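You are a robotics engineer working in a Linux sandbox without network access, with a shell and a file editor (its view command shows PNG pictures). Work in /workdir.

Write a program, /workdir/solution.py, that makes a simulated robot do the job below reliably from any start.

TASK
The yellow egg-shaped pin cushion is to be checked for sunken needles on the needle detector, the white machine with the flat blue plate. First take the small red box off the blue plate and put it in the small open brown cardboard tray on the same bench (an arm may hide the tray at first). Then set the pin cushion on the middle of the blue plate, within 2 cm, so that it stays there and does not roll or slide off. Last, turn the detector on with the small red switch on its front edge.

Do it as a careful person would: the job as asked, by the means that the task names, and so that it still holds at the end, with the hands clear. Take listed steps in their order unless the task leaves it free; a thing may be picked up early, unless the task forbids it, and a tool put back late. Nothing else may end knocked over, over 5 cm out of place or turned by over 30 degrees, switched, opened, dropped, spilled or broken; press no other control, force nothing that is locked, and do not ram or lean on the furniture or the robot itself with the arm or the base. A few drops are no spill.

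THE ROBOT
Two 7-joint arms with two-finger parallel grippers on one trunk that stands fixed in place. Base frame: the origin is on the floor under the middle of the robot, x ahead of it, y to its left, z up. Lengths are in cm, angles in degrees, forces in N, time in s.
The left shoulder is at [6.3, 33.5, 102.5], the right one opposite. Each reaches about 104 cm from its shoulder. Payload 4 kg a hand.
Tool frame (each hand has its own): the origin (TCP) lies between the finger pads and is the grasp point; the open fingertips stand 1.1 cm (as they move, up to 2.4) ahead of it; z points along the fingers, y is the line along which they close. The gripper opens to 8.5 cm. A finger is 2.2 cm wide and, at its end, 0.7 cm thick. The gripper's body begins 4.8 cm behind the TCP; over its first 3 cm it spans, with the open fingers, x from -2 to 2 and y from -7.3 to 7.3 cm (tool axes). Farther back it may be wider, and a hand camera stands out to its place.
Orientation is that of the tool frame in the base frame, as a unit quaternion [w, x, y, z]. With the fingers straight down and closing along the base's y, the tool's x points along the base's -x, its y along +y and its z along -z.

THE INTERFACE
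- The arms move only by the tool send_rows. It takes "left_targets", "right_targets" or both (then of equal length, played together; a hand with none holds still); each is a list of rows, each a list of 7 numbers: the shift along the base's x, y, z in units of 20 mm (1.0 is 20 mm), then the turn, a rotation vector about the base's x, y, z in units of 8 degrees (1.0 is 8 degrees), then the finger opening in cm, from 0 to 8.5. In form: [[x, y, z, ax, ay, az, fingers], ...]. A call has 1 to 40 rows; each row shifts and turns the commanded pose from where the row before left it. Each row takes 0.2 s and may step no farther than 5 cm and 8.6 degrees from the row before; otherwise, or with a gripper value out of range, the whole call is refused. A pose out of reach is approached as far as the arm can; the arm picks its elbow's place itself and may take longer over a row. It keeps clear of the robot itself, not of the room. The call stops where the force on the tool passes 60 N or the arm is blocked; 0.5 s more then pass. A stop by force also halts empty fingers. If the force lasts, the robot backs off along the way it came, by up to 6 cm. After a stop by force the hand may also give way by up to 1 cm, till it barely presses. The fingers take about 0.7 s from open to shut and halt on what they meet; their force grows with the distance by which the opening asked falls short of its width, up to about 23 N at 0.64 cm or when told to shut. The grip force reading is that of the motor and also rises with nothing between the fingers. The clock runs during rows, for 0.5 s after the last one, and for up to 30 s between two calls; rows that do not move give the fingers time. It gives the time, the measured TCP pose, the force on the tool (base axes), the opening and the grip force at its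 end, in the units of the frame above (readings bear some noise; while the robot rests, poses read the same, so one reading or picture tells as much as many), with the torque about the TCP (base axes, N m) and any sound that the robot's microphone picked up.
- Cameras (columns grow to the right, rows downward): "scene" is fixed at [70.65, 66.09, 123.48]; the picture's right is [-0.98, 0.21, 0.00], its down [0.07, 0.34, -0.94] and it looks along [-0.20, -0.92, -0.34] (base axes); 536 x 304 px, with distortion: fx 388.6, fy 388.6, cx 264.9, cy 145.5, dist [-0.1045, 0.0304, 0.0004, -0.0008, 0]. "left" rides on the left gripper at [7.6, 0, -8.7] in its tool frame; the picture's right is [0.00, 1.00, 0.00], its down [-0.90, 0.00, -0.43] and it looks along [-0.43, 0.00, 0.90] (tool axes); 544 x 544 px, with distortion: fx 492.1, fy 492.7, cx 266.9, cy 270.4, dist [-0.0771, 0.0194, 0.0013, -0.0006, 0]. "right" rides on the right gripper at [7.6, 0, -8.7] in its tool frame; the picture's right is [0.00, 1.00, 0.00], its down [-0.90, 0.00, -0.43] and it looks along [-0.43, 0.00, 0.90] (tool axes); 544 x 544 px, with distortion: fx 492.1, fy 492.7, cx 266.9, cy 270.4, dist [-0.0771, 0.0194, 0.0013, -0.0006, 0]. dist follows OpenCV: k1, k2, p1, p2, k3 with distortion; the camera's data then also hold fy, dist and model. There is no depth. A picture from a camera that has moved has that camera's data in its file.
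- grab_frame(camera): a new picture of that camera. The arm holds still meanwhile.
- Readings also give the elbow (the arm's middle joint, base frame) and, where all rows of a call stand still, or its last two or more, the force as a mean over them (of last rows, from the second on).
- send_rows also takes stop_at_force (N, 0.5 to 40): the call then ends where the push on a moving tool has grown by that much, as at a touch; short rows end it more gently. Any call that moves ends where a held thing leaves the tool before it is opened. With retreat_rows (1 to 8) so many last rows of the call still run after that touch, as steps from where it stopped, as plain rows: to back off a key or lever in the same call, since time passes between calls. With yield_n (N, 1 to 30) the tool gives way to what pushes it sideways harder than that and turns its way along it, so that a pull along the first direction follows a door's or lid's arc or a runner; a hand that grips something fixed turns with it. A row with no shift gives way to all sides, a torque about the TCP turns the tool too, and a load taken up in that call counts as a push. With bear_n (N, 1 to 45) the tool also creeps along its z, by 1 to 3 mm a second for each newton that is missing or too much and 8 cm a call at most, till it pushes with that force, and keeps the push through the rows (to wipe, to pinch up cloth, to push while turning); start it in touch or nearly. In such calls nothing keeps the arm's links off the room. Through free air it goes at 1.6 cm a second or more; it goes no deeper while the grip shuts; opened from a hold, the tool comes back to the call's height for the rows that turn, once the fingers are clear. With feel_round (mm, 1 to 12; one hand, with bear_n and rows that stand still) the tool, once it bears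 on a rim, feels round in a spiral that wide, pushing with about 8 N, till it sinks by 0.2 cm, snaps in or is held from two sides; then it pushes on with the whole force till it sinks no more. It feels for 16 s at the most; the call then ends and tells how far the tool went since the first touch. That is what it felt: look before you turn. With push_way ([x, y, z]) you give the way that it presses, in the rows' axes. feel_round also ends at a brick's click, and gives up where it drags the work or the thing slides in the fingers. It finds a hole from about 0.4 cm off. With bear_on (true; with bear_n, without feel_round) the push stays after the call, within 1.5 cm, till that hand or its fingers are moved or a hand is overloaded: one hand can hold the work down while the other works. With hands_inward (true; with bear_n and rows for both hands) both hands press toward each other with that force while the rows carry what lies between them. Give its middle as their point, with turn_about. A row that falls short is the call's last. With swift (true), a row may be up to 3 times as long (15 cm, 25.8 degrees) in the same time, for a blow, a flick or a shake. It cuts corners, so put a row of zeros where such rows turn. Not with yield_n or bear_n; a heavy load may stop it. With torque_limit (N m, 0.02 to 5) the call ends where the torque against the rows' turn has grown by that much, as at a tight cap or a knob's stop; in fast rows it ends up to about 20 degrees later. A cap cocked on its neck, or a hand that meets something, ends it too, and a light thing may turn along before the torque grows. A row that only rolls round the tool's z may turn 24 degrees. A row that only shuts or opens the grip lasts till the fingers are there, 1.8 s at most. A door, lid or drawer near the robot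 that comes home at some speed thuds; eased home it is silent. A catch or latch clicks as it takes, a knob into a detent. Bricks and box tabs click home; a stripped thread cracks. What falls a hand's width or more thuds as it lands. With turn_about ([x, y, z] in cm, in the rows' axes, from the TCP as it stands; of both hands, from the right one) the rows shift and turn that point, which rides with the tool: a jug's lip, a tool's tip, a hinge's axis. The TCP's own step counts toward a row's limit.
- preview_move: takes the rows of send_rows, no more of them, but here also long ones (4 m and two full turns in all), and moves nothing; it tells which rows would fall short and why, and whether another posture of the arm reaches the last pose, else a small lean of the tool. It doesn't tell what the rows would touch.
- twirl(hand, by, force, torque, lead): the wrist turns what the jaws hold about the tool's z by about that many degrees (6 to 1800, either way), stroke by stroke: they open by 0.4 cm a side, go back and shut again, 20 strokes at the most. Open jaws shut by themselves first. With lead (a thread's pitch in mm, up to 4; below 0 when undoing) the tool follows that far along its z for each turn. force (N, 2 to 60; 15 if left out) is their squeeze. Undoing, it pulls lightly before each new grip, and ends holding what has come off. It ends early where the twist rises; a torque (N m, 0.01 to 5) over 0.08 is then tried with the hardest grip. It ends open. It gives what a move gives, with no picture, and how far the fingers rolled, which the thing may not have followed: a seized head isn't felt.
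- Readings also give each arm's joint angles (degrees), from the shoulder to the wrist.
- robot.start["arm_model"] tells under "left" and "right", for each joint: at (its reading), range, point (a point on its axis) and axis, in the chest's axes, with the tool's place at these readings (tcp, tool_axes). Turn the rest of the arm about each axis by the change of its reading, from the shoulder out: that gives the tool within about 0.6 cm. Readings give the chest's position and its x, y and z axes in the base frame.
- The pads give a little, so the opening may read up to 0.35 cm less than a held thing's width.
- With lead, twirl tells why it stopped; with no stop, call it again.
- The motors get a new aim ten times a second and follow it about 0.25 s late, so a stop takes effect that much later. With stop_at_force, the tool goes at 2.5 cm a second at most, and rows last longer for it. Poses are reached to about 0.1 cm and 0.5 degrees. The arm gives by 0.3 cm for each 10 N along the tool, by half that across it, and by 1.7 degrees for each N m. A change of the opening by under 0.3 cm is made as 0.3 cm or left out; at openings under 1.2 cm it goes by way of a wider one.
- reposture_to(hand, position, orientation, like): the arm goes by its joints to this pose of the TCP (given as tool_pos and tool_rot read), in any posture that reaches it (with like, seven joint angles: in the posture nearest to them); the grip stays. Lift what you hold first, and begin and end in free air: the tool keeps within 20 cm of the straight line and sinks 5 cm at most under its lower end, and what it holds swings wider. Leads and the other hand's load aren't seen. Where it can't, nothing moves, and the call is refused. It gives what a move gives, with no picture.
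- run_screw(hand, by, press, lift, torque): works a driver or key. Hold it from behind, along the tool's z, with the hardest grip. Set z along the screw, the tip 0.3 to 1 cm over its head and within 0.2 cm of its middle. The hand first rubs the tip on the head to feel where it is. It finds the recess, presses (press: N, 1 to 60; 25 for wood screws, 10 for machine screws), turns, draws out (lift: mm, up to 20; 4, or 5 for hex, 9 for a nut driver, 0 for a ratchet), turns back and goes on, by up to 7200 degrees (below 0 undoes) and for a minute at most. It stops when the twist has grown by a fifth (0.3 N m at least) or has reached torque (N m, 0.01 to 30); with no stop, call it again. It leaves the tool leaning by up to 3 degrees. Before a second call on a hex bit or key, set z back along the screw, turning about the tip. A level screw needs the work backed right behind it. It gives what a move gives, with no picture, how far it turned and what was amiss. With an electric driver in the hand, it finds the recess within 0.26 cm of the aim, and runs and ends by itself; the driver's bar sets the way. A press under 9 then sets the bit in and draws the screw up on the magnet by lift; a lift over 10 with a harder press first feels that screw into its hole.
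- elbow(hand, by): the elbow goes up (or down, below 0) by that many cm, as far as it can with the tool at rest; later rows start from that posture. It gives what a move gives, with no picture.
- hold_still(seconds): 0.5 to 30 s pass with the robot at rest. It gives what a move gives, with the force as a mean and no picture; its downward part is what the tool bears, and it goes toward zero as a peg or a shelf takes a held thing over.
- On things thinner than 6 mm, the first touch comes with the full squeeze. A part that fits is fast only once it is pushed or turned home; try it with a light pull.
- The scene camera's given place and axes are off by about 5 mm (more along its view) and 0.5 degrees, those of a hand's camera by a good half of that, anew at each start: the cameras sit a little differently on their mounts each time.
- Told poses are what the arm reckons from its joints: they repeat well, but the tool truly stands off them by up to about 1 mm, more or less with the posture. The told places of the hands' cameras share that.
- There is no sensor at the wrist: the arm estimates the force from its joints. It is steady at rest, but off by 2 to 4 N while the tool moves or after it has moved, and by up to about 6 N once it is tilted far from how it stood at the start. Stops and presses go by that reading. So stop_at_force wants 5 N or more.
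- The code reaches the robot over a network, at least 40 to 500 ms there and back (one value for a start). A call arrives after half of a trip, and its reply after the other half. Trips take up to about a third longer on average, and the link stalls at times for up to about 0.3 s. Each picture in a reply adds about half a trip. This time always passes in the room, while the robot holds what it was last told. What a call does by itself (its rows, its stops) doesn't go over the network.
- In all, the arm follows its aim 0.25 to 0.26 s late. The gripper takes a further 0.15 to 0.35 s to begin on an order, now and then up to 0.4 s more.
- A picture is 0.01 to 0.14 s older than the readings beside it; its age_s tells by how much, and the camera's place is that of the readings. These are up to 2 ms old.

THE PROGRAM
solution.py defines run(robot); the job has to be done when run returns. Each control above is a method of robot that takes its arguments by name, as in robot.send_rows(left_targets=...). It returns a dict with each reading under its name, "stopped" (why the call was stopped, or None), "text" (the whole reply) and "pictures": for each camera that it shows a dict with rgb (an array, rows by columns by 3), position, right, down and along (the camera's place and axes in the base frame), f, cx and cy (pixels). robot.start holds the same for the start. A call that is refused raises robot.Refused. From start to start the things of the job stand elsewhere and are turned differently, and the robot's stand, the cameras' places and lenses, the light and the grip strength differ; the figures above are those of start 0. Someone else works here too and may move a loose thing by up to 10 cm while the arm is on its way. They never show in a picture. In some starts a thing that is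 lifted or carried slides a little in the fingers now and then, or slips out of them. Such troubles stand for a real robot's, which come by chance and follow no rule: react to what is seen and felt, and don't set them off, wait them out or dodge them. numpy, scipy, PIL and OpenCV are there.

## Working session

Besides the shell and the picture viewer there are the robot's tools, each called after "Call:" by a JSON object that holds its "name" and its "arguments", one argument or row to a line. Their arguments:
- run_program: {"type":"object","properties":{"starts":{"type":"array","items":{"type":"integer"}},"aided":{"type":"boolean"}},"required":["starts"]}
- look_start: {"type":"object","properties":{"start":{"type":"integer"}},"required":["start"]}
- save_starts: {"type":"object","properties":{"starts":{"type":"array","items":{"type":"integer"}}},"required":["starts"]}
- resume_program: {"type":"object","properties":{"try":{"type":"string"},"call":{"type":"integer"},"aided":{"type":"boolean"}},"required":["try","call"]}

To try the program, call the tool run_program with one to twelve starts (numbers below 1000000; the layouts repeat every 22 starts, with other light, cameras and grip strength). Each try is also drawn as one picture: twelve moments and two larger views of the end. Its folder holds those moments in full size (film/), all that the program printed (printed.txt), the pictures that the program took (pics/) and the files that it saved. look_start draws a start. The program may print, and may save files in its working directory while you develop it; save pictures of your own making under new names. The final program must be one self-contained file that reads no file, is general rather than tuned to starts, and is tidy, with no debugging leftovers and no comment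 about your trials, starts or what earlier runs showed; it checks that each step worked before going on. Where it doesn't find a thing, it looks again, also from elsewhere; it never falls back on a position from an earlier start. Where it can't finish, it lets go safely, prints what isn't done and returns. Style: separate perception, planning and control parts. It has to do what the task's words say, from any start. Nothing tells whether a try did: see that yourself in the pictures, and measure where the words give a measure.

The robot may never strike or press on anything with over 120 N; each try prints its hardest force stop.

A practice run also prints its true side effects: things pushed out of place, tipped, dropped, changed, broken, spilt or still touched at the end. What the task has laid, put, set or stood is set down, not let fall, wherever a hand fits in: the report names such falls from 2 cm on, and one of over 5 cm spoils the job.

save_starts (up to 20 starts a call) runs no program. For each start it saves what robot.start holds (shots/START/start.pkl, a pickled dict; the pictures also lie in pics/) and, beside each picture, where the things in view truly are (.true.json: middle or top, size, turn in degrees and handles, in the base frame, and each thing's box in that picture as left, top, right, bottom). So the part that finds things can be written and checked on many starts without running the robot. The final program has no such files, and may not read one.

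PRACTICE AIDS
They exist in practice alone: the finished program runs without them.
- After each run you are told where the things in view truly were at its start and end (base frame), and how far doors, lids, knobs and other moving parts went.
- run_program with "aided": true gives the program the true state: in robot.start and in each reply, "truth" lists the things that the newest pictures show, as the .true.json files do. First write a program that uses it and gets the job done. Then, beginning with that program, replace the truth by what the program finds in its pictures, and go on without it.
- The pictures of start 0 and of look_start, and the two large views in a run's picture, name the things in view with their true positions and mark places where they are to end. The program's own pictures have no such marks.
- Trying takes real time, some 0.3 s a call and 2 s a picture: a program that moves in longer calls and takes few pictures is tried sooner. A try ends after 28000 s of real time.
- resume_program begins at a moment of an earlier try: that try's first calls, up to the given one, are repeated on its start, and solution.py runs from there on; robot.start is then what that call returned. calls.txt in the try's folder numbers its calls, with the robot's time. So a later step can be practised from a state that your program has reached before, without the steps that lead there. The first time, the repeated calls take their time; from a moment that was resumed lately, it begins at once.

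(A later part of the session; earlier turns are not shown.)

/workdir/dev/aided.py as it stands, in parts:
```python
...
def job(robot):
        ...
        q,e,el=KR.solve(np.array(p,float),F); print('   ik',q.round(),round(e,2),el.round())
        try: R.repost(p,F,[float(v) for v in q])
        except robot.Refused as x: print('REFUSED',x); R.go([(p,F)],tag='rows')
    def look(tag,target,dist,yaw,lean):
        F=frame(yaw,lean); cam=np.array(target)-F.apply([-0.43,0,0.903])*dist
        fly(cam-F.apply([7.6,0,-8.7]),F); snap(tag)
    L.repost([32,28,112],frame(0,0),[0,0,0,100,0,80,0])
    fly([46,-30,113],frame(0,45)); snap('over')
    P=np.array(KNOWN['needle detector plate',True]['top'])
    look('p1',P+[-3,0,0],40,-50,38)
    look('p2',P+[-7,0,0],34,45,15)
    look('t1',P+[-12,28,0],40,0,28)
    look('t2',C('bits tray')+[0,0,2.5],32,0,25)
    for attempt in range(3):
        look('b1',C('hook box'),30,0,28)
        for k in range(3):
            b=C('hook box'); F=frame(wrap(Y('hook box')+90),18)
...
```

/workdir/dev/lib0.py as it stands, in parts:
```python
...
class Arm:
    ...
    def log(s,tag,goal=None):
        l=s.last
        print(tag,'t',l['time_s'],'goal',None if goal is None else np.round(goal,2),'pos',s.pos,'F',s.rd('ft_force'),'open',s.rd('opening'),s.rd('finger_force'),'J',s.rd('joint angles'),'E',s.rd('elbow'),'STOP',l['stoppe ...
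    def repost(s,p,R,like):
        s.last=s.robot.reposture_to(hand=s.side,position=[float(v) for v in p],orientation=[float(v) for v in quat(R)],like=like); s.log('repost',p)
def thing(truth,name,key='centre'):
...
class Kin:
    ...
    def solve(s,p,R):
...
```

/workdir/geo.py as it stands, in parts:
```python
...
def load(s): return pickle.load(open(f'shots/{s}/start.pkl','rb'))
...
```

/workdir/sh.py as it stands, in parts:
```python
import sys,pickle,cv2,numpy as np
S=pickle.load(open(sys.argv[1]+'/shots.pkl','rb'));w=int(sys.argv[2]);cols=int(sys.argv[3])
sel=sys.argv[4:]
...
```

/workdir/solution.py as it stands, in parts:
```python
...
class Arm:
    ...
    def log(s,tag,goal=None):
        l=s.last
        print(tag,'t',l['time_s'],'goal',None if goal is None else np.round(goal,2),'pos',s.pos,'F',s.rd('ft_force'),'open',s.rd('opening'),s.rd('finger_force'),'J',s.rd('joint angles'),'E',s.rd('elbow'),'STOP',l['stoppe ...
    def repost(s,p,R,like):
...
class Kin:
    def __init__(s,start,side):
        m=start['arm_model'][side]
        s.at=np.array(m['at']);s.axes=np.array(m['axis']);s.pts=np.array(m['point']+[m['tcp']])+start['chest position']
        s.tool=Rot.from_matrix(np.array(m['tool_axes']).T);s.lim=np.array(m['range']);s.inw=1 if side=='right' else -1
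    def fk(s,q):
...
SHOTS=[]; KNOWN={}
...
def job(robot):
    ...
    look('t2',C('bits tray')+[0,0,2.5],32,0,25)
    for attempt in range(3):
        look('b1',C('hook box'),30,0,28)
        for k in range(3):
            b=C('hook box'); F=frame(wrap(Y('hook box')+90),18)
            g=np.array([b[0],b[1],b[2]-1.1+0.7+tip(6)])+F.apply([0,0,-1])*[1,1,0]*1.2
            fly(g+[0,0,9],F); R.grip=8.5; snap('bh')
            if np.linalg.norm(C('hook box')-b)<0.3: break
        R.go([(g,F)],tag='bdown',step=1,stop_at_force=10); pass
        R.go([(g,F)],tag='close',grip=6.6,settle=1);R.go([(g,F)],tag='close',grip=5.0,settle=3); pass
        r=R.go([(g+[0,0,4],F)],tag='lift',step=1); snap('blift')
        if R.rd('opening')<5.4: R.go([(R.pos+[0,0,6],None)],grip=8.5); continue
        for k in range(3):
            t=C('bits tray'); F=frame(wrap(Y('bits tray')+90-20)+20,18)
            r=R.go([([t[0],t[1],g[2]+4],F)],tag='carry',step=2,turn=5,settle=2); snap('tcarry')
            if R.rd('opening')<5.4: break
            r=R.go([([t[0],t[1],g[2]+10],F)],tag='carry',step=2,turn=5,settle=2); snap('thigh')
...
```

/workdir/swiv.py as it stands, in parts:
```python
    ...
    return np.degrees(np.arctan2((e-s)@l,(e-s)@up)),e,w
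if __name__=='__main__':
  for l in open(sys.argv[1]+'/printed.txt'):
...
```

View /workdir/v/a.png

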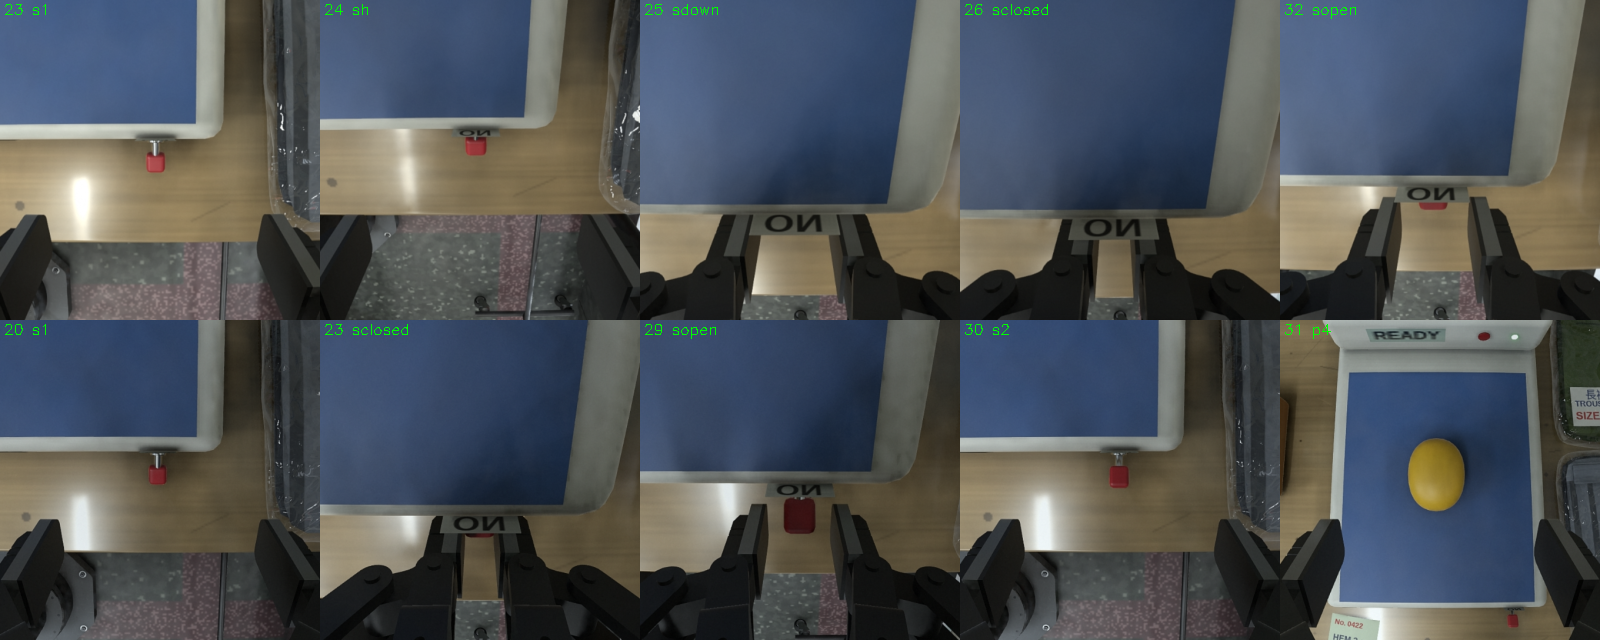

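```bash
cd /workdir; cat > dev/p1_head.py <<'E'
"""Check the pin cushion on the needle detector.

The red box goes from the blue plate into the cardboard tray, the pin cushion onto the middle of
the plate, and the detector's toggle switch is turned up. The right arm does all of it, guided by
its hand camera. Lengths are in cm and angles in degrees, in the robot's base frame.
"""
from dataclasses import dataclass, replace
from itertools import product

import cv2
import numpy as np
from scipy.optimize import least_squares
from scipy.spatial.transform import Rotation

# ======================================================================================
# Shapes of the things and of the hand
# ======================================================================================

PLATE_SIZE = (31.0, 25.0)            # the blue area: front to back, side to side
PLATE_HEIGHT = 5.0                   # over the bench
BOX_SIZE = (6.0, 4.0, 2.2)
CUSHION_SIZE = (9.0, 7.0, 5.5)
CUSHION_EXPONENT = 2.3               # its outline is a little fuller than an ellipse
TRAY_SIZE = (17.0, 13.0, 5.0)
TRAY_FLOOR = 0.3
TRAY_WALL = 0.9                      # with the waves of its rim
WINDER_HEIGHT = 5.8                  # the orange machine beside the detector
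LEVER_LENGTH = 2.2                   # from the switch's pivot to the middle of its cap
LEVER_SWING = 25.0                   # under the level when off, over it when on
PIVOT_DEPTH = 2.2                    # under the plate's top

FULL_OPENING = 8.5
CAMERA_PLACE = np.array([7.6, 0.0, -8.7])      # tool frame
CAMERA_AXIS = np.array([-0.43, 0.0, 0.903])
UP = np.array([0.0, 0.0, 1.0])
CUBE = np.array(list(product((-0.5, 0.5), repeat=3)))


def heading(yaw):
    return np.array([np.cos(np.radians(yaw)), np.sin(np.radians(yaw)), 0.0])


def bearing(vector):
    return float(np.degrees(np.arctan2(vector[1], vector[0])))


def turn(axis, angle):
    return Rotation.from_euler(axis, angle, degrees=True)


def wrap(angle, period=360.0):
    return (angle + period / 2) % period - period / 2


def flat_distance(a, b):
    return float(np.hypot(a[0] - b[0], a[1] - b[1]))


@dataclass(frozen=True)
class Block:
    """An upright cuboid whose first side runs along yaw."""
    centre: np.ndarray
    yaw: float
    size: tuple

    @property
    def top(self):
        return self.centre[2] + self.size[2] / 2

    @property
    def foot(self):
        return self.centre[2] - self.size[2] / 2

    def point(self, along, across, up=0.0):
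        return self.centre + along * heading(self.yaw) + across * heading(self.yaw + 90) + up * UP

    def local(self, points):
        return (points - self.centre) @ np.array([heading(self.yaw), heading(self.yaw + 90), UP]).T

    def corners(self):
        return self.centre + turn('z', self.yaw).apply(CUBE * self.size)

    def covers(self, point, margin=0.0):
        return bool(np.all(np.abs(self.local(point)[:2]) <= np.array(self.size[:2]) / 2 + margin))

    def distance(self, points):
        """Signed distance from the block, taken as reaching down without end."""
        local = self.local(points)
        local[:, :2] = np.abs(local[:, :2])
        beyond = local - np.array(self.size) / 2
        return np.linalg.norm(np.maximum(beyond, 0), axis=1) + np.minimum(beyond.max(axis=1), 0)


def fingertip(opening):
    """How far the fingertips stand ahead of the TCP: they swing forward as they close."""
    return 1.05 + 5.4 * (np.sqrt(1 - (opening / 11.43 - 0.092) ** 2) - 0.758)


def hand_parts(opening):
    """The hand as cuboids in the tool frame, each given by two opposite corners."""
    inner, tip = opening / 2, fingertip(opening)
    finger = [((-1.1, inner, tip - 3.7), (1.1, inner + 0.7, tip)),
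              ((-0.7, inner, tip - 4.3), (0.7, inner + 1.35, tip - 0.55)),
              ((-2.0, inner, tip - 6.0), (2.0, inner + 1.35, tip - 3.6)),
              ((-0.8, inner, tip - 6.0), (0.8, inner + 3.0, tip - 4.1))]
    mirrored = [((a[0], -a[1], a[2]), (b[0], -b[1], b[2])) for a, b in finger]
    return [(np.array(a), np.array(b)) for a, b in finger + mirrored]


E
cat > dev/p2_perc.py <<'E'
# ======================================================================================
# Perception
# ======================================================================================

class Calibration:
    """What the hand camera's data leave out: its true seat on the mount and its colour cast."""

    def __init__(self):
        self.mount = np.zeros(6)     # shift and rotation vector, in the camera's axes
        self.cast = np.zeros(3)      # log of the colour that white takes on


class View:
    """One undistorted picture of the hand camera, with the hand's own fingers masked out."""

    def __init__(self, picture, calibration, tool_pos, tool_rot, opening):
        self.calibration = calibration
        self.focal = np.array([picture['f'], picture.get('fy', picture['f'])])
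        self.middle = np.array([picture['cx'], picture['cy']])
        matrix = np.eye(3)
        matrix[[0, 1], [0, 1]], matrix[:2, 2] = self.focal, self.middle
        rgb = cv2.undistort(np.ascontiguousarray(picture['rgb']), matrix,
                            np.array(picture.get('dist', np.zeros(5)), float))
        self.log_rgb = np.log(cv2.GaussianBlur(rgb.astype(np.float32), (0, 0), 0.9) + 4)
        self.told_place = np.array(picture['position'], float)
        self.told_axes = Rotation.from_matrix(
            np.array([picture['right'], picture['down'], picture['along']]).T)
        self.hidden = np.ones(rgb.shape[:2], bool)
        self.hidden[3:-3, 3:-3] = False
        for a, b in hand_parts(opening):
            self.hide(tool_pos + tool_rot.apply((a + b) / 2 + CUBE * (np.abs(b - a) + 0.5)))

    def pose(self):
        mount = self.calibration.mount
        return (self.told_place + self.told_axes.apply(mount[:3]),
                (self.told_axes * Rotation.from_rotvec(mount[3:], degrees=True)).as_matrix())

    def project(self, points):
        place, axes = self.pose()
        local = (points - place) @ axes
        return local[..., :2] / np.maximum(local[..., 2:], 1.0) * self.focal + self.middle

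    def rays(self, pixels):
        place, axes = self.pose()
        flat = (np.asarray(pixels, float) - self.middle) / self.focal
        return place, flat @ axes[:, :2].T + axes[:, 2]

    def on_level(self, pixels, height):
        place, rays = self.rays(pixels)
        return place + rays * (height - place[2]) / np.minimum(rays[..., 2:], -1e-3)

    def pixel_size(self, point):
        place, axes = self.pose()
        return max(float((point - place) @ axes[:, 2]), 1.0) / self.focal[0]

    def region(self, points):
        """Mask of the convex body that these points span."""
        mask = np.zeros(self.hidden.shape, np.uint8)
        cv2.fillConvexPoly(mask, cv2.convexHull(np.rint(self.project(points)).astype(np.int32)), 1)
        return mask > 0

    def hide(self, points):
        self.hidden |= self.region(points)

    def colour(self, name):
        """Mask of one colour, judged by channel ratios so that brightness does not matter."""
        red, green, blue = np.moveaxis(self.log_rgb - self.calibration.cast, 2, 0)
        redness, warmth = red - green, green - blue
        mask = {
            'blue': lambda: (blue - red > 0.28) & (warmth < -0.1),
            'red': lambda: (redness > 0.5) & (redness - warmth > 0.4),
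            'yellow': lambda: (warmth - redness > 0.36) & (warmth > 0.55) & (redness > 0.04),
            'orange': lambda: (redness > 0.31) & (warmth > 0.3) & (np.abs(warmth - redness) < 0.3),
            'brown': lambda: (redness > 0.08) & (redness < 0.33) & (warmth > 0.12) & (warmth < 0.6),
            'grey': lambda: (np.abs(redness) < 0.13) & (np.abs(warmth) < 0.15),
        }[name]()
        return mask & ~self.hidden

    def ground_plan(self, layers, origin, cell, cells, height):
        """Picture layers resampled on a level square grid: columns along x, rows along y."""
        x, y = np.meshgrid(np.arange(cells) * cell + origin[0], np.arange(cells) * cell + origin[1])
        pixels = self.project(np.dstack([x, y, np.full_like(x, height)])).astype(np.float32)
        return [cv2.remap(layer.astype(np.float32), pixels[..., 0], pixels[..., 1], cv2.INTER_LINEAR)
                for layer in layers]


def grown(mask, pixels):
    kernel = cv2.getStructuringElement(cv2.MORPH_ELLIPSE, (2 * pixels + 1,) * 2)
    return cv2.dilate(mask.astype(np.uint8), kernel) > 0


def blobs(mask, min_pixels, bridge=0, most=6):
    """The largest connected parts of a mask; gaps of up to twice `bridge` pixels do not part them."""
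    count, labels = cv2.connectedComponents(grown(mask, bridge).astype(np.uint8))
    areas = np.bincount(labels[mask], minlength=count)
    return [(labels == i) & mask for i in np.argsort(-areas)[:most] if areas[i] >= min_pixels]


def outline(mask):
    contours, _ = cv2.findContours(mask.astype(np.uint8), cv2.RETR_EXTERNAL, cv2.CHAIN_APPROX_NONE)
    return np.vstack(contours).reshape(-1, 2)


def bounding_block(points, foot, height):
    """The smallest upright block round these points, its longer side first."""
    (x, y), (a, b), angle = cv2.minAreaRect(points[:, :2].astype(np.float32))
    return Block(np.array([x, y, foot + height / 2]), angle if a >= b else angle + 90,
                 (max(a, b), min(a, b), height))


# ---- the plate, which also serves to calibrate the camera ------------------------------

def plate_edge(view):
    """Pixels where the largest blue area meets its white frame, and the frame's colour."""
    found = blobs(view.colour('blue'), 8000, most=1)
    if not found:
        return None
    pixels = outline(found[0])
    area = view.region(view.on_level(pixels, view.pose()[0][2] - 30))
    brightness = view.log_rgb.mean(axis=2)
    frame = grown(area, 6) & ~grown(area, 3) & ~grown(view.hidden, 3)
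    frame &= brightness > np.median(brightness[found[0]]) + 0.3
    keep = (grown(frame, 5) & ~grown(view.hidden, 4))[pixels[:, 1], pixels[:, 0]]
    if keep.sum() < 300:
        return None
    white = np.median(view.log_rgb[frame], axis=0)
    return pixels[keep][::4], white - white.mean()


def edge_misfit(view, pixels, plate):
    """How far each edge pixel lies from the plate's rim, in cm."""
    local = plate.local(view.on_level(pixels, plate.centre[2]))[:, :2]
    return (np.abs(local) - np.array(plate.size[:2]) / 2).max(axis=1)


def plate_block(pose):
    return Block(np.array(pose[:3]), float(pose[3]), (*PLATE_SIZE, 0.0))


def find_plate(view):
    """The plate from one view, its distance taken from its size; its yaw points away from the robot."""
    edge = plate_edge(view)
    if edge is None:
        return None
    pixels, camera = edge[0], view.pose()[0]
    rough = bounding_block(view.on_level(pixels, camera[2] - 30), camera[2] - 30, 0.0)
    fits = []
    for side, quarter in product((0, 1), (0, 90)):
        centre = camera + (rough.centre - camera) * PLATE_SIZE[side] / max(rough.size[side], 1.0)
        fits.append(least_squares(lambda pose: edge_misfit(view, pixels, plate_block(pose)),
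                                  [*centre, rough.yaw + quarter], loss='soft_l1', f_scale=0.2))
    best = min(fits, key=lambda fit: fit.cost)
    plate = plate_block([*best.x[:3], wrap(best.x[3], 180)])
    reached = plate.local(view.on_level(pixels, plate.centre[2]))[:, :2] / PLATE_SIZE
    sides_seen = np.sum(np.concatenate([(reached > 0.48).sum(0), (reached < -0.48).sum(0)]) > 15)
    return plate if sides_seen >= 3 and np.percentile(np.abs(best.fun), 75) < 0.4 else None


def calibrate(views, plate):
    """Fit the plate's pose and the camera's seat to several views together. Returns the plate."""
    edges = [(view, edge) for view in views if (edge := plate_edge(view))]
    calibration = views[0].calibration
    calibration.cast = np.mean([edge[1] for _, edge in edges], axis=0)

    def misfit(values):
        calibration.mount = values[4:]
        seen = [edge_misfit(view, edge[0], plate_block(values)) for view, edge in edges]
        return np.concatenate([*seen, values[4:7] * 0.4, values[7:] * 0.4])

    fit = least_squares(misfit, [*plate.centre, plate.yaw, *calibration.mount],
                        loss='soft_l1', f_scale=0.15)
    calibration.mount = fit.x[4:]
    return plate_block(fit.x)


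# ---- box and cushion: a model's silhouette fitted to a patch of colour -----------------

class Silhouette:
    """A patch described by how far it reaches in each of a fan of directions."""
    DIRECTIONS = np.array([heading(angle)[:2] for angle in range(0, 360, 10)])

    def __init__(self, view, mask):
        self.view = view
        self.pixels = outline(mask)
        reach = self.pixels @ self.DIRECTIONS.T
        self.reach = reach.max(axis=0) + 0.5
        at_cover = grown(view.hidden, 2)[self.pixels[:, 1], self.pixels[:, 0]]
        self.cut_off = np.any((reach > self.reach - 1.5) & at_cover[:, None], axis=0)

    def misfit(self, points):
        """How far a body overreaches the patch, in cm; it may where the patch is cut off."""
        excess = (self.view.project(points) @ self.DIRECTIONS.T).max(axis=0) - self.reach
        excess[self.cut_off] = np.minimum(excess[self.cut_off], 0)
        return excess * self.view.pixel_size(points.mean(axis=0))


def fit_resting(silhouette, shape, level, extra=()):
    """Fit place and yaw of shape(*extra), a cloud of points, resting on this level."""
    def placed(values):
        points = turn('z', values[2]).apply(shape(*values[3:]))
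        return points + [values[0], values[1], level - points[:, 2].min()]

    height = np.ptp(shape(*extra)[:, 2])
    rough = bounding_block(silhouette.view.on_level(silhouette.pixels, level + 0.7 * height), 0, 0)
    fit = least_squares(lambda values: silhouette.misfit(placed(values)),
                        [*rough.centre[:2], rough.yaw, *extra], loss='soft_l1', f_scale=0.1,
                        x_scale=[1, 1, 15] + [30] * len(extra), max_nfev=40)
    size = tuple(np.ptp(shape(*fit.x[3:]), axis=0))
    block = Block(np.array([*fit.x[:2], level + size[2] / 2]), float(fit.x[2]), size)
    return float(np.abs(fit.fun[~silhouette.cut_off]).mean()), block


def best_resting(view, masks, shapes, bench):
    """The best fit among patches, shapes and the levels that the bench and its things offer."""
    best, least = None, 0.3
    for mask in masks:
        silhouette = Silhouette(view, mask)
        if silhouette.cut_off.mean() > 0.45:
            continue
        for (shape, extra, handicap), level in product(shapes, bench.levels()):
            error, block = fit_resting(silhouette, shape, level, extra)
            support = bench.level_at(block.centre)
            if 0.01 < abs(support - level) < 1.0:
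                error, block = fit_resting(silhouette, shape, support, extra)
            error += handicap + 0.1 * (abs(support - block.foot) > 1.0)
            if error < least:
                best, least = block, error
    return best


def find_box(view, bench):
    red = view.colour('red')
    pixel = view.pixel_size(view.on_level(view.middle, bench.plate.top))
    masks = []
    for patch in blobs(red, 0.6 / pixel ** 2, bridge=round(0.3 / pixel), most=4):
        labels = view.colour('grey') & grown(patch, round(2.3 / pixel))
        masks += [patch] + blobs(patch | labels & grown(patch, 0) | labels, 1, bridge=2, most=1)
    long, wide, thick = BOX_SIZE
    attitudes = [((long, wide, thick), 0.0), ((long, thick, wide), 0.02), ((wide, thick, long), 0.04)]
    shapes = [(lambda size=size: CUBE * size, (), handicap) for size, handicap in attitudes]
    return best_resting(view, masks, shapes, bench)


def cushion_surface(count=700):
    height = np.linspace(-1, 1, count)
    angle = np.arange(count) * np.pi * (3 - np.sqrt(5))
    ring = np.sqrt(1 - height ** 2)
    points = np.column_stack([ring * np.cos(angle), ring * np.sin(angle), height])
    points /= np.linalg.norm(points, CUSHION_EXPONENT, axis=1, keepdims=True)
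    return points * CUSHION_SIZE / 2


CUSHION_SURFACE = cushion_surface()


def find_cushion(view, bench):
    """The cushion, lying flat or rolled part of the way onto its side."""
    pixel = view.pixel_size(view.on_level(view.middle, bench.plate.top))
    solid = grown(~grown(~view.colour('yellow'), 2), 2)
    shapes = [(lambda: CUSHION_SURFACE, (), 0.0),
              (lambda roll: turn('x', roll).apply(CUSHION_SURFACE), (60.0,), 0.03)]
    return best_resting(view, blobs(solid, 12 / pixel ** 2, most=3), shapes, bench)


# ---- tray, neighbouring machine and switch ---------------------------------------------

def find_tray(view, bench, near=None):
    """The tray: a brown rectangle with sharp edges at the height of its rim.

    With `near`, only places close to that block count, and sides may be out of sight.
    """
    cell, rim = 0.2, bench.level + TRAY_SIZE[2]
    cells = 150 if near else 340
    middle = (near.centre if near else view.on_level(view.middle, rim))[:2]
    sigma = 0.08 / view.pixel_size(np.array([*middle, rim]))
    light, seen, brown = view.ground_plan(
        [cv2.GaussianBlur(view.log_rgb.mean(axis=2), (0, 0), sigma), ~grown(view.hidden, 6),
         view.colour('brown') | view.colour('red')], middle - cell * cells / 2, cell, cells, rim)
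    half = np.rint((np.array(TRAY_SIZE[:2]) - 0.4) / 2 / cell).astype(int)
    best, most = None, 0.4
    for yaw in near.yaw + np.arange(-6, 7, 2) if near else range(0, 180, 3):
        matrix = cv2.getRotationMatrix2D((cells / 2, cells / 2), float(yaw), 1.0)
        score = rim_score(*(cv2.warpAffine(layer, matrix, (cells, cells))
                            for layer in (light, seen, brown)), half, partly=bool(near))
        offsets = (np.indices(score.shape) - cells / 2) * cell
        if near:
            score[np.hypot(*offsets) > 2.5] = 0
        row, column = np.unravel_index(score.argmax(), score.shape)
        if score[row, column] > most:
            most = score[row, column]
            frame = Block(np.array([*middle, rim - TRAY_SIZE[2] / 2]), float(yaw), TRAY_SIZE)
            best = replace(frame, centre=frame.point(*offsets[::-1, row, column]))
    DBG.append(most)
    return best


def rim_score(light, seen, brown, half, partly):
    """For each cell, how much an unturned rectangle round it looks like the tray (0 to 1)."""
    def mean(layer, size):
        return cv2.blur(layer, tuple(int(n) for n in size), borderType=cv2.BORDER_CONSTANT)

    sharpness, shown = [], []
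    for axis in (0, 1):
        step = np.abs(np.roll(light, 1, axis) - np.roll(light, -1, axis))
        across = np.array([1, 0] if axis == 0 else [0, 1])
        edge = cv2.dilate(np.clip((step - 0.04) / 0.2, 0, 1) * (seen > 0.99),
                          np.ones(1 + 2 * across, np.uint8))
        side = 1 + 2 * across * half
        visible = mean(seen, side)
        strength = mean(cv2.blur(edge, tuple(int(n) for n in 3 - 2 * across)), side)
        for shift in (half[1 - axis], -half[1 - axis]):
            sharpness.append(np.roll(strength / np.maximum(visible, 0.2), shift, axis))
            shown.append(np.roll(visible, shift, axis) > (0.2 if partly else 0.5))
    sharpness, shown = np.array(sharpness), np.array(shown)
    count = shown.sum(axis=0)
    average = (sharpness * shown).sum(axis=0) / np.maximum(count, 1)
    weakest = np.where(shown, sharpness, 1).min(axis=0)
    brownness = mean(brown, 2 * half - 3) / np.maximum(mean(seen, 2 * half - 3), 0.1)
    enough = (count >= 3) if partly else (count == 4)
    return enough * (average + weakest) / 2 * np.clip((brownness - 0.4) / 0.35, 0, 1)


def find_winder(view, bench):
    """As much of the orange machine as shows, as an obstacle."""
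    pixel = view.pixel_size(view.on_level(view.middle, bench.plate.top))
    for patch in blobs(grown(~grown(~view.colour('orange'), 3), 3), 40 / pixel ** 2, bridge=4, most=2):
        points = view.on_level(outline(patch), bench.level + WINDER_HEIGHT - 1.0)
        block = bounding_block(points, bench.level, WINDER_HEIGHT)
        if not (bench.tray and bench.tray.covers(block.centre)):
            return block
    return None


def find_switch(views, plate):
    """The middle of the red cap before the detector's front edge, from two or more views."""
    front, side = -PLATE_SIZE[0] / 2, PLATE_SIZE[1] / 2
    strip = Block(plate.point(front - 3.0, 0, -PIVOT_DEPTH), plate.yaw, (3.0, 2 * side + 2, 3.6))
    lines = []
    for view in views:
        pixel = view.pixel_size(strip.centre)
        region = view.region(strip.corners())
        for patch in blobs(view.colour('red') & grown(region, 8), 0.5 / pixel ** 2):
            if patch.sum() * pixel ** 2 < 4.0 and not np.any(grown(patch, 2) & view.hidden):
                place, ray = view.rays(np.argwhere(patch).mean(axis=0)[::-1])
                lines.append((place, np.eye(3) - np.outer(ray, ray) / (ray @ ray)))
                break
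    total = sum((across for _, across in lines), np.zeros((3, 3)))
    if np.linalg.eigvalsh(total)[0] < 0.03:
        return None
    cap = np.linalg.solve(total, sum(across @ place for place, across in lines))
    apart = max(np.linalg.norm(across @ (cap - place)) for place, across in lines)
    return cap if apart < 0.5 and strip.covers(cap) else None


class Bench:
    """What is known of the bench and the things on it."""

    def __init__(self, plate):
        self.plate = plate
        self.level = plate.top - PLATE_HEIGHT
        self.detector = Block(plate.point(5.5, 0, -PLATE_HEIGHT / 2), plate.yaw, (44.0, 28.0, PLATE_HEIGHT))
        self.display = Block(plate.point(23.0, 0, 3.6), plate.yaw, (9.5, 28.0, 7.2))
        self.tray = self.winder = self.box = self.cushion = None

    def levels(self):
        return self.level, self.plate.top

    def level_at(self, point):
        """Height of the surface that carries a thing at this place."""
        if self.detector.covers(point):
            return self.plate.top
        if self.tray and self.tray.covers(point):
            return self.level + TRAY_FLOOR
        if self.winder and self.winder.covers(point):
            return self.plate.top
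        return self.level

    def obstacles(self, without):
        blocks = [self.detector, self.display, self.winder]
        blocks += [getattr(self, name) for name in ('box', 'cushion') if name != without]
        if self.tray:
            long, wide, high = self.tray.size
            for sign in (-1, 1):
                blocks += [Block(self.tray.point(sign * (long / 2 - 0.2), 0), self.tray.yaw, (TRAY_WALL, wide, high)),
                           Block(self.tray.point(0, sign * (wide / 2 - 0.2)), self.tray.yaw, (long, TRAY_WALL, high))]
        return [block for block in blocks if block]


E
cat > dev/t_cal.py <<'E'
import sys,pickle,time
exec(open('dev/p1_head.py').read()+open('dev/p2_perc.py').read()); DBG=[]
np.set_printoptions(precision=2,suppress=True,linewidth=200)
def th(s,n,key='centre'):
    for t in s['truth']:
        if t['name']==n and key in t: return t
def mk(s,cal): return View(s['pic'],cal,s['pos'],Rotation.from_quat(s['rot']),s['open'])
def setup(run,pr=True):
    S=pickle.load(open(run+'/shots.pkl','rb')); cal=Calibration()
    V=[mk(s,cal) for s in S[:4]]
    p=find_plate(V[0]); P=calibrate(V,p)
    if pr: print(run,'first',p.centre,'cal',P.centre,round(P.yaw,2),'true',th(S[0],'needle detector plate','top')['top'],cal.mount,cal.cast,[round(float(np.mean(edge_misfit(v,plate_edge(v)[0],P))),3) for v in V if plate_edge(v)], 'cap',find_switch(V,P))
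    return S,cal,V,Bench(P)
if __name__=='__main__':
  for run in sys.argv[1:]:
    S,cal,V,B=setup(run)
    # free size
    edges=[(v,plate_edge(v)[0]) for v in V if plate_edge(v)]
    def mf(x):
        cal.mount=x[4:10]; b=Block(x[:3],x[3],(x[10],x[11],0))
        return np.concatenate([edge_misfit(v,e,b) for v,e in edges]+[x[4:10]*0.4])
    r=least_squares(mf,[*B.plate.centre,B.plate.yaw,*cal.mount,31,25],loss='soft_l1',f_scale=.15); print('  free',r.x,np.std(r.fun))
E
python3 dev/t_cal.py runs/004_start0 runs/005_start8 runs/005_start10
```

```text
runs/004_start0 first [ 72.78 -40.06  82.49] cal [ 72.99 -39.71  83.05] 0.5 true [73.5, -40.0, 83.0] [-0.26 -0.36 -0.4  -0.02  0.04 -0.58] [ 0.03  0.01 -0.04] [0.018, 0.035, 0.023, -0.042] cap None
  free [ 72.96 -39.73  83.03   0.25  -0.13  -0.32  -0.22   0.02  -0.08  -0.34  30.95  24.94] 0.03130686434369647
runs/005_start8 first [ 77.73 -45.14  82.89] cal [ 77.99 -45.19  83.19] 0.13 true [78.5, -45.0, 83.0] [ 0.23 -0.07  0.13  0.41 -0.17  0.03] [ 0.01  0.03 -0.03] [-0.004, 0.008, 0.016, -0.061] cap None
  free [ 77.94 -45.24  82.98   0.     0.17  -0.16   0.47   0.27  -0.     0.13  30.91  24.9 ] 0.02605311707028691
runs/005_start10 first [ 73.57 -34.94  82.41] cal [ 73.18 -34.97  82.91] 0.01 true [73.5, -35.0, 83.0] [-0.22  0.21 -0.48  0.05  0.25  0.05] [-0.02  0.02 -0.  ] [-0.023, -0.013, -0.009, -0.073] cap None
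  free [ 73.15 -34.98  82.86  -0.02  -0.22   0.17  -0.32  -0.01   0.28   0.09  30.87  24.88] 0.02507871019632291
```

```bash
cd /workdir; python3 - <<'E'
s=open('dev/p2_perc.py').read()
s=s.replace("""    return (np.abs(local) - np.array(plate.size[:2]) / 2).max(axis=1)
""","""    return (np.abs(local) - np.array(plate.size[:2]) / 2).max(axis=1) + 0.6 * view.pixel_size(plate.centre)
""").replace('''"""How far each edge pixel lies from the plate's rim, in cm."""''','''"""How far the outer side of each edge pixel lies from the plate's rim, in cm."""''')
s=s.replace("patch | labels & grown(patch, 0) | labels","patch | labels")
open('dev/p2_perc.py','w').write(s)
E
cat > dev/t_find.py <<'E'
exec(open('dev/t_cal.py').read().split("if __name__")[0])
for run in sys.argv[1:]:
    S,cal,V,B=setup(run)
    for i,s in enumerate(S):
        if s['tag'] in ('arc','sh','sdown','sclosed','sopen','s1','s2','bclosed','blift','tset','cclosed','clift','ccarry','cset'): continue
        v=mk(s,cal); out=f"{i} {s['tag']:6s}"
        held=s['tag'] in('tcarry','thigh')
        t=th(s,'bits tray'); near=None
        if held:
            v.hide(s['pos']+Rotation.from_quat(s['rot']).apply(CUBE*[6,7,5]+[0,0,1]))
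            near=Block(np.array(t['centre'])+[.5,-.5,0],t['yaw']+1,TRAY_SIZE)
        t0=time.time()
        for n,f,per in (('bits tray',lambda:find_tray(v,B,near),180),('hook box',lambda:find_box(v,B),180),('pin cushion',lambda:find_cushion(v,B),180)):
            r=f(); t=th(s,n)
            if n=='bits tray':
                if r: B.tray=r
                out+=' %.2f'%DBG[-1]
            if r is None: out+=' | --'; continue
            if t is None: out+=f' | ?{r.centre}'; continue
            out+=f" | {n[:1]} {r.centre-t['centre']} {wrap(r.yaw-t['yaw']-90*(n=='pin cushion'),180):.0f}"+(f" w{r.size[1]:.1f}" if n!='bits tray' else '')
        w=find_winder(v,B)
        print(out,'W' if w else '',(w.centre[:2].round(),np.round(w.size[:2])) if w and s['tag'] in('t1','t2','c1') else '')
E
python3 dev/t_find.py runs/005_start8 runs/005_start10 | sed 's/array//g; s/  */ /g'; python3 - <<'E'
import sys; sys.argv=['']
exec(open('dev/t_cal.py').read().split("if __name__")[0])
S,cal,V,B=setup('runs/005_start8',False)
ims=[]
for v in V[:3]:
    im=np.exp(v.log_rgb)[:,:,::-1].clip(0,255).astype(np.uint8).copy(); im[v.hidden]//=2; im[v.hidden,0]+=80; im[v.colour('red')]=(0,255,0); im[v.colour('orange')]=(255,0,255); ims.append(cv2.resize(im,(400,400)))
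cv2.imwrite('v/a.png',np.hstack(ims))
E
```

```text
runs/005_start8 first [ 77.58 -45.07 83.09] cal [ 77.95 -45.22 83.06] 0.05 true [78.5, -45.0, 83.0] [ 0.18 -0.16 0.35 0.27 -0.05 0.1 ] [ 0.01 0.03 -0.03] [0.019, 0.019, 0.015, -0.007] cap None
0 over 0.40 | -- | h [-0.01 -0.23 0.06] 0 w4.0 | p [-0.16 -0.09 0.11] 2 w7.0 W 
1 p1 0.40 | -- | h [-0.05 -0.21 0.06] -0 w4.0 | -- 
2 p2 0.40 | -- | h [-0.03 -0.22 0.06] 0 w4.0 | p [ 0.52 -0.86 0.11] -20 w7.0 
3 t1 0.96 | b [ 0.04 -0.49 0.06] 2 | -- | p [-0.1 -0.1 0.11] 1 w7.0 W (([82., -9.]), ([26., 14.]))
4 t2 0.91 | b [ 0.05 -0.3 0.06] -1 | -- | -- W (([79., -7.]), ([30., 8.]))
5 b1 0.40 | -- | h [-0.05 -0.25 0.06] -0 w4.0 | -- 
6 bh 0.40 | -- | h [-0.01 -0.3 0.06] -0 w4.0 | -- 
8 b1 0.40 | -- | h [-0.03 -0.27 0.06] -0 w4.0 | -- 
9 bh 0.40 | -- | h [-0.02 -0.29 0.06] -0 w4.0 | -- 
11 tcarry 0.92 | b [-0.03 0.16 0.06] -1 | -- | -- 
12 thigh 0.68 | b [-0.25 -0.02 0.06] -1 | -- | -- W 
13 t3 0.91 | b [ 0.07 -0.21 0.06] -1 | h [ 0.06 -0.19 0.06] 1 w4.0 | -- W 
14 c1 0.40 | b [ 3.52 -13.64 0.06] 35 | -- | p [ 0.01 -0.2 0.41] -2 w7.0 W (([ 80., -16.]), ([12., 9.]))
15 ch 0.40 | -- | -- | p [ 0.06 -0.24 0.41] -0 w7.0 
16 cdown 0.40 | -- | -- | -- 
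20 copen 0.40 | -- | -- | p [-0.26 0. 0.11] -13 w7.0 
21 cup 0.40 | -- | -- | p [-0.19 -0.19 0.11] -0 w7.0 
22 p3 0.40 | -- | -- | p [-0.17 -0.17 0.11] -1 w7.0 
34 p4 0.40 | -- | -- | p [-0.14 -0.22 0.11] -1 w7.0 
runs/005_start10 first [ 73.45 -34.92 82.58] cal [ 73.15 -34.99 82.84] -0.02 true [73.5, -35.0, 83.0] [-0.22 0.17 -0.31 -0.02 0.28 0.09] [-0.02 0.02 -0. ] [-0.006, -0.002, -0.014, -0.009] cap None
0 over 0.40 | -- | h [-0.57 0.14 0.74] -2 w2.2 | p [ 0.15 0.07 -0.11] -3 w7.0 W 
1 p1 0.40 | -- | h [ 0.15 0.02 -0.16] 0 w4.0 | -- 
2 p2 0.40 | -- | h [ 0.15 0.02 -0.16] -0 w4.0 | -- 
3 t1 0.73 | b [ 0.96 -0.72 -0.16] 2 | -- | p [ 0.13 0.05 -0.11] 1 w7.0 W (([77., 2.]), ([27., 14.]))
4 t2 0.95 | b [ 0.21 -0.22 -0.16] -1 | -- | -- W (([71., 3.]), ([30., 3.]))
5 b1 0.40 | -- | h [ 0.17 0.02 -0.16] -0 w4.0 | -- 
6 bh 0.40 | -- | h [ 0.18 0.04 -0.16] -0 w4.0 | -- 
8 tcarry 0.94 | b [-0.12 -0.35 -0.16] 1 | -- | -- 
9 thigh 0.95 | b [-0.13 0.07 -0.16] -1 | -- | -- 
10 t3 0.93 | b [ 0.08 -0.18 -0.16] -1 | h [ 0.17 0.02 -0.16] -0 w4.0 | -- W 
11 c1 0.40 | -- | -- | p [ 0.18 0.04 -0.11] -1 w7.0 
12 ch 0.40 | -- | -- | p [ 0.17 0.05 -0.11] -0 w7.0 
13 cdown 0.40 | -- | -- | p [ 0.11 0.15 -0.11] -2 w7.0 
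17 copen 0.40 | -- | -- | p [ 0.02 0.13 -0.11] 2 w7.0 
18 cup 0.40 | -- | -- | p [ 0.08 0.12 -0.11] 0 w7.0 
19 p3 0.40 | -- | h [ 38.99 -48.12 4.54] 82 w4.0 | p [ 0.14 0.11 -0.11] -0 w7.0 
31 p4 0.40 | -- | h [ 39. -48.13 4.54] 82 w4.0 | p [0.06 0.03 0.43] -2 w6.5 
```

View /workdir/v/a.png

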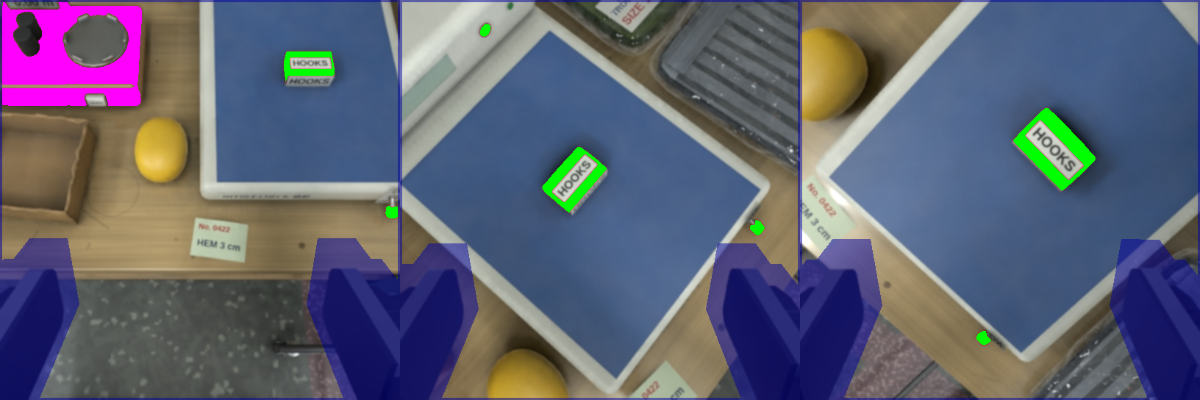

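```bash
cd /workdir; python3 - <<'E'
s=open('dev/p2_perc.py').read()
s=s.replace("""    masks = []
    for patch in blobs(red, 0.6 / pixel ** 2, bridge=round(0.3 / pixel), most=4):
        labels = view.colour('grey') & grown(patch, round(2.3 / pixel))
        masks += [patch] + blobs(patch | labels, 1, bridge=2, most=1)
""","""    labels = [label for label in blobs(view.colour('grey'), 0.5 / pixel ** 2, most=30)
              if label.sum() * pixel ** 2 < 22]
    masks = []
    for patch in blobs(red, 0.6 / pixel ** 2, bridge=round(0.3 / pixel), most=4):
        around = grown(patch, 4)
        touching = [label for label in labels if np.any(label & around)]
        masks += [patch, np.any([patch, *touching], axis=0)] if touching else [patch]
    masks = [mask for mask in masks if cv2.contourArea(cv2.convexHull(outline(mask))) * pixel ** 2 > 6]
""")
s=s.replace("best, most = None, 0.4","best, most = None, 0.55")
s=s.replace("""def find_winder(view, bench):
    \"\"\"As much of the orange machine as shows, as an obstacle.\"\"\"
""","""def find_winder(view, bench):
    \"\"\"The orange machine beside the detector, as far as it shows; it is only an obstacle.\"\"\"
""").replace("40 / pixel ** 2, bridge=4","100 / pixel ** 2, bridge=4")
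s=s.replace("""# ---- tray, neighbouring machine and switch""","""def agreement(view, colour, points):
    \"\"\"Overlap (0 to 1) between the patch of a colour and a body that is expected there.\"\"\"
    expected = view.region(points) & ~view.hidden
    patches = [patch for patch in blobs(view.colour(colour), 200, bridge=3) if np.any(patch & expected)]
    if not patches:
        return 0.0
    seen = np.zeros(expected.shape, np.uint8)
    cv2.fillConvexPoly(seen, cv2.convexHull(outline(np.any(patches, axis=0))), 1)
    seen = (seen > 0) & ~view.hidden
    return float(np.sum(seen & expected) / np.sum(seen | expected))


# ---- tray, neighbouring machine and switch""")
a=s.index("def find_switch"); b=s.index("class Bench")
s=s[:a]+'''def cap_pixel(view, plate):
    """Where a view shows the switch's red cap, which stands out before the detector's front edge."""
    strip = Block(plate.point(-PLATE_SIZE[0] / 2 - 3.0, 0, -PIVOT_DEPTH), plate.yaw, (3.5, PLATE_SIZE[1], 4.0))
    pixel = view.pixel_size(strip.centre)
    for patch in blobs(view.colour('red'), 0.7 / pixel ** 2, most=10):
        middle = np.argwhere(patch).mean(axis=0)[::-1]
        whole = not np.any(grown(patch, 2) & view.hidden)
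        if whole and patch.sum() * pixel ** 2 < 4.5 and strip.covers(view.on_level(middle, strip.centre[2])):
            return middle
    return None


def find_switch(views, plate):
    """The middle of the switch's cap and whether the lever is up; None unless the views agree.

    The lever rests either up or down, and only at the right height do the views' rays meet.
    The place is taken from the last view, which should be the one from straight above.
    """
    sightings = [(view, pixel) for view in views if (pixel := cap_pixel(view, plate)) is not None]
    if len(sightings) < 2:
        return None
    options = []
    for is_on in (False, True):
        rise = LEVER_LENGTH * np.sin(np.radians(LEVER_SWING if is_on else -LEVER_SWING))
        places = np.array([view.on_level(pixel, plate.top - PIVOT_DEPTH + rise) for view, pixel in sightings])
        options.append((np.linalg.norm(np.ptp(places, axis=0)), places[-1], is_on))
    (apart, cap, is_on), (otherwise, *_) = sorted(options, key=lambda option: option[0])
    DBG.append((apart,otherwise))
    return (cap, is_on) if apart < 0.8 and otherwise > apart + 0.2 else None


'''+s[b:]
open('dev/p2_perc.py','w').write(s)
E
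cat > dev/p3_plan.py <<'E'
# ======================================================================================
# Planning
# ======================================================================================

HOVER = 10.0             # height over a grasp from which the last look is taken
CARRY_GAP = 3.0          # under a carried thing
ELBOW_INWARD = 20.0      # the elbow is swung toward the trunk, away from what stands beside the robot


@dataclass(frozen=True)
class Pose:
    """A tool pose. The camera faces yaw; the fingers point down, swung toward yaw by lean."""
    place: np.ndarray
    yaw: float
    lean: float

    @property
    def rotation(self):
        return turn('z', self.yaw) * turn('y', -self.lean) * turn('x', 180)

    @property
    def axis(self):
        return self.rotation.apply(UP)

    def shifted(self, shift):
        return replace(self, place=self.place + shift)

    def at_height(self, height):
        return self.shifted((height - self.place[2]) * UP)

    def toward(self, other, share):
        return Pose(*(a + (b - a) * share for a, b in
                      ((self.place, other.place), (self.yaw, other.yaw), (self.lean, other.lean))))


def viewpoint(target, distance, yaw=0.0, lean=27.0):
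    """The pose from which the hand camera looks at the target."""
    pose = Pose(np.asarray(target, float), yaw, lean)
    return pose.shifted(-pose.rotation.apply(CAMERA_PLACE + CAMERA_AXIS * distance))


class Kinematics:
    """Joint angles for tool poses, from the robot's own arm model."""

    def __init__(self, start, side):
        model = start['arm_model'][side]
        self.zero, self.axes = np.array(model['at']), np.array(model['axis'])
        self.points = np.array([*model['point'], model['tcp']]) + start['chest position']
        self.tool = Rotation.from_matrix(np.array(model['tool_axes']).T)
        self.low, self.high = (np.array(model['range']) + [12, -6]).T
        self.mirror = 1 if side == 'right' else -1
        self.shoulder = self.points[1]
        self.wrist_length = np.linalg.norm(self.points[-1] - self.points[5])

    def forward(self, joints):
        turns = Rotation.from_rotvec(self.axes * (joints - self.zero)[:, None], degrees=True).as_matrix()
        total, points = np.eye(3), [self.points[0]]
        for step, link in zip(turns, np.diff(self.points, axis=0)):
            total = total @ step
            points.append(points[-1] + total @ link)
        return points, Rotation.from_matrix(total) * self.tool

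    def solve(self, pose):
        """The posture for this pose, or None if it is out of reach."""
        reach = pose.place - pose.axis * self.wrist_length - self.shoulder
        left = heading(bearing(reach) + 90)
        up = np.cross(reach, left) / np.linalg.norm(reach)
        inverse = pose.rotation.inv()

        def misfit(joints):
            points, rotation = self.forward(joints)
            upper_arm = points[3] - points[1]
            swing = np.degrees(np.arctan2(upper_arm @ left, upper_arm @ up)) - self.mirror * ELBOW_INWARD
            return np.r_[points[-1] - pose.place, (rotation * inverse).as_rotvec() * 40, 0.02 * swing]

        guess = [self.mirror * bearing(reach) + 15, 25, 15, 80, 0, 60, self.mirror * (pose.yaw - bearing(reach))]
        fit = least_squares(misfit, np.clip(guess, self.low + 1, self.high - 1),
                            bounds=(self.low, self.high), max_nfev=60)
        return fit.x if np.linalg.norm(fit.fun[:6]) < 0.1 and abs(fit.fun[6]) < 0.3 else None

    def reaches(self, *poses):
        return all(self.solve(pose) is not None for pose in poses)


def hand_points(*openings):
    """Points spread over the fingers at these openings, the gripper's body and the camera."""
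    parts = [part for opening in openings for part in hand_parts(opening)]
    parts += [((-2.0, -7.3, -7.8), (2.0, 7.3, -4.8)), ((-4.0, -7.3, -12.0), (4.0, 7.3, -7.8)),
              (CAMERA_PLACE - 2.5, CAMERA_PLACE + 1.5)]
    clouds = []
    for a, b in parts:
        spacing = 0.6 if np.abs(np.subtract(b, a)).max() < 5 else 1.5
        ticks = [np.linspace(p, q, int(abs(q - p) / spacing) + 2) for p, q in zip(a, b)]
        clouds.append(np.stack(np.meshgrid(*ticks), axis=-1).reshape(-1, 3))
    return np.vstack(clouds)


def clearance(points, obstacles):
    return min((block.distance(points).min() for block in obstacles), default=np.inf)


@dataclass(frozen=True)
class Grasp:
    """How the hand takes a thing, and so how it then holds it."""
    thing: Block
    pose: Pose
    opening: float       # to go round the thing
    width: float         # where the fingers meet it
    squeeze: float       # to hold it
    firm: bool = True    # good enough to carry the thing, not only to move it aside

    def holding_at(self, foot, yaw):
        """The pose in which the held thing stands on this point."""
        offset = self.pose.place - self.thing.point(0, 0, -self.thing.size[2] / 2)
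        return Pose(foot + turn('z', yaw - self.pose.yaw).apply(offset), yaw, self.pose.lean)

    def carried(self, pose, points):
        """Where points of the thing are once the hand has come to this pose."""
        return pose.place + (pose.rotation * self.pose.rotation.inv()).apply(points - self.pose.place)

    def clearance(self, pose, obstacles, level):
        points = pose.place + pose.rotation.apply(hand_points(self.opening, self.width))
        return clearance(points, [block for block in obstacles if block.top > level + 0.5])


def grasp_pose(thing, yaw, lean, height, narrowest):
    """A pose aimed through the thing's middle, with the TCP at this height if the tips allow it."""
    sine, cosine = np.sin(np.radians(lean)), np.cos(np.radians(lean))
    height = max(height, thing.foot + 0.45 + fingertip(narrowest) * cosine + 1.1 * sine)
    pose = Pose(thing.centre, wrap(yaw), lean)
    return pose.shifted(-pose.axis * (height - thing.centre[2]) / cosine)


def box_grasps(box):
    """Grasps across either pair of upright faces, each with its cost."""
    for quarter, lean in product(range(4), (5, 16, 24, 32, 40)):
        width = box.size[1 - quarter % 2]
        pose = grasp_pose(box, box.yaw + 90 * quarter, lean, box.centre[2] + 0.5, width)
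        for room in (2.5, 1.2):
            cost = 0.02 * abs(lean - 16) + 0.3 * (room < 2)
            yield cost, Grasp(box, pose, min(width + room, FULL_OPENING), width, width - 0.8)


def cushion_grasps(cushion):
    """Grasps across the cushion's waist, and a shallow one over its ends for when it lies at a wall."""
    long, wide, high = cushion.size
    dual = CUSHION_EXPONENT / (CUSHION_EXPONENT - 1)
    for half, skew, lean, raised in product((0, 180), (0, -12, 12, -24, 24), (15, 23, 32), (0.0, 0.5, 1.0)):
        width = np.linalg.norm(heading(skew)[:2] * [wide, long], dual)
        pose = grasp_pose(cushion, cushion.yaw + half + skew, lean, cushion.centre[2] + raised, width - 2)
        for room in (1.5, 0.9, 0.4):
            cost = 0.03 * (lean - 15) + 0.015 * abs(skew) + 0.5 * raised + 0.6 * (1.5 - room)
            yield cost, Grasp(cushion, pose, min(width + room, FULL_OPENING), width, wide - 2.0)
    for yaw, lean in product((-90, 90, -65, 65, -115, 115), (0, 15, 25)):
        height = cushion.centre[2] + 0.22 * high + fingertip(FULL_OPENING) * np.cos(np.radians(lean))
        pose = grasp_pose(cushion, cushion.yaw + yaw, lean, height, 7.0)
        cost = 3.5 + 0.02 * lean + 0.02 * abs(abs(yaw) - 90)
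        yield cost, Grasp(cushion, pose, FULL_OPENING, FULL_OPENING, 7.0, firm=False)


def crowding(gap):
    """Cost of passing an obstacle this closely."""
    return 1.5 * max(0.0, 0.9 - gap) + 8.0 * max(0.0, 0.25 - gap)


def plan_grasp(name, bench, kinematics, hand_yaw, failed):
    """The cheapest grasp that is clear of the neighbours and in reach, here and at its goal."""
    thing, obstacles = getattr(bench, name), bench.obstacles(without=name)
    ahead = bearing(thing.centre - kinematics.shoulder)
    ranked = []
    for cost, grasp in box_grasps(thing) if name == 'box' else cushion_grasps(thing):
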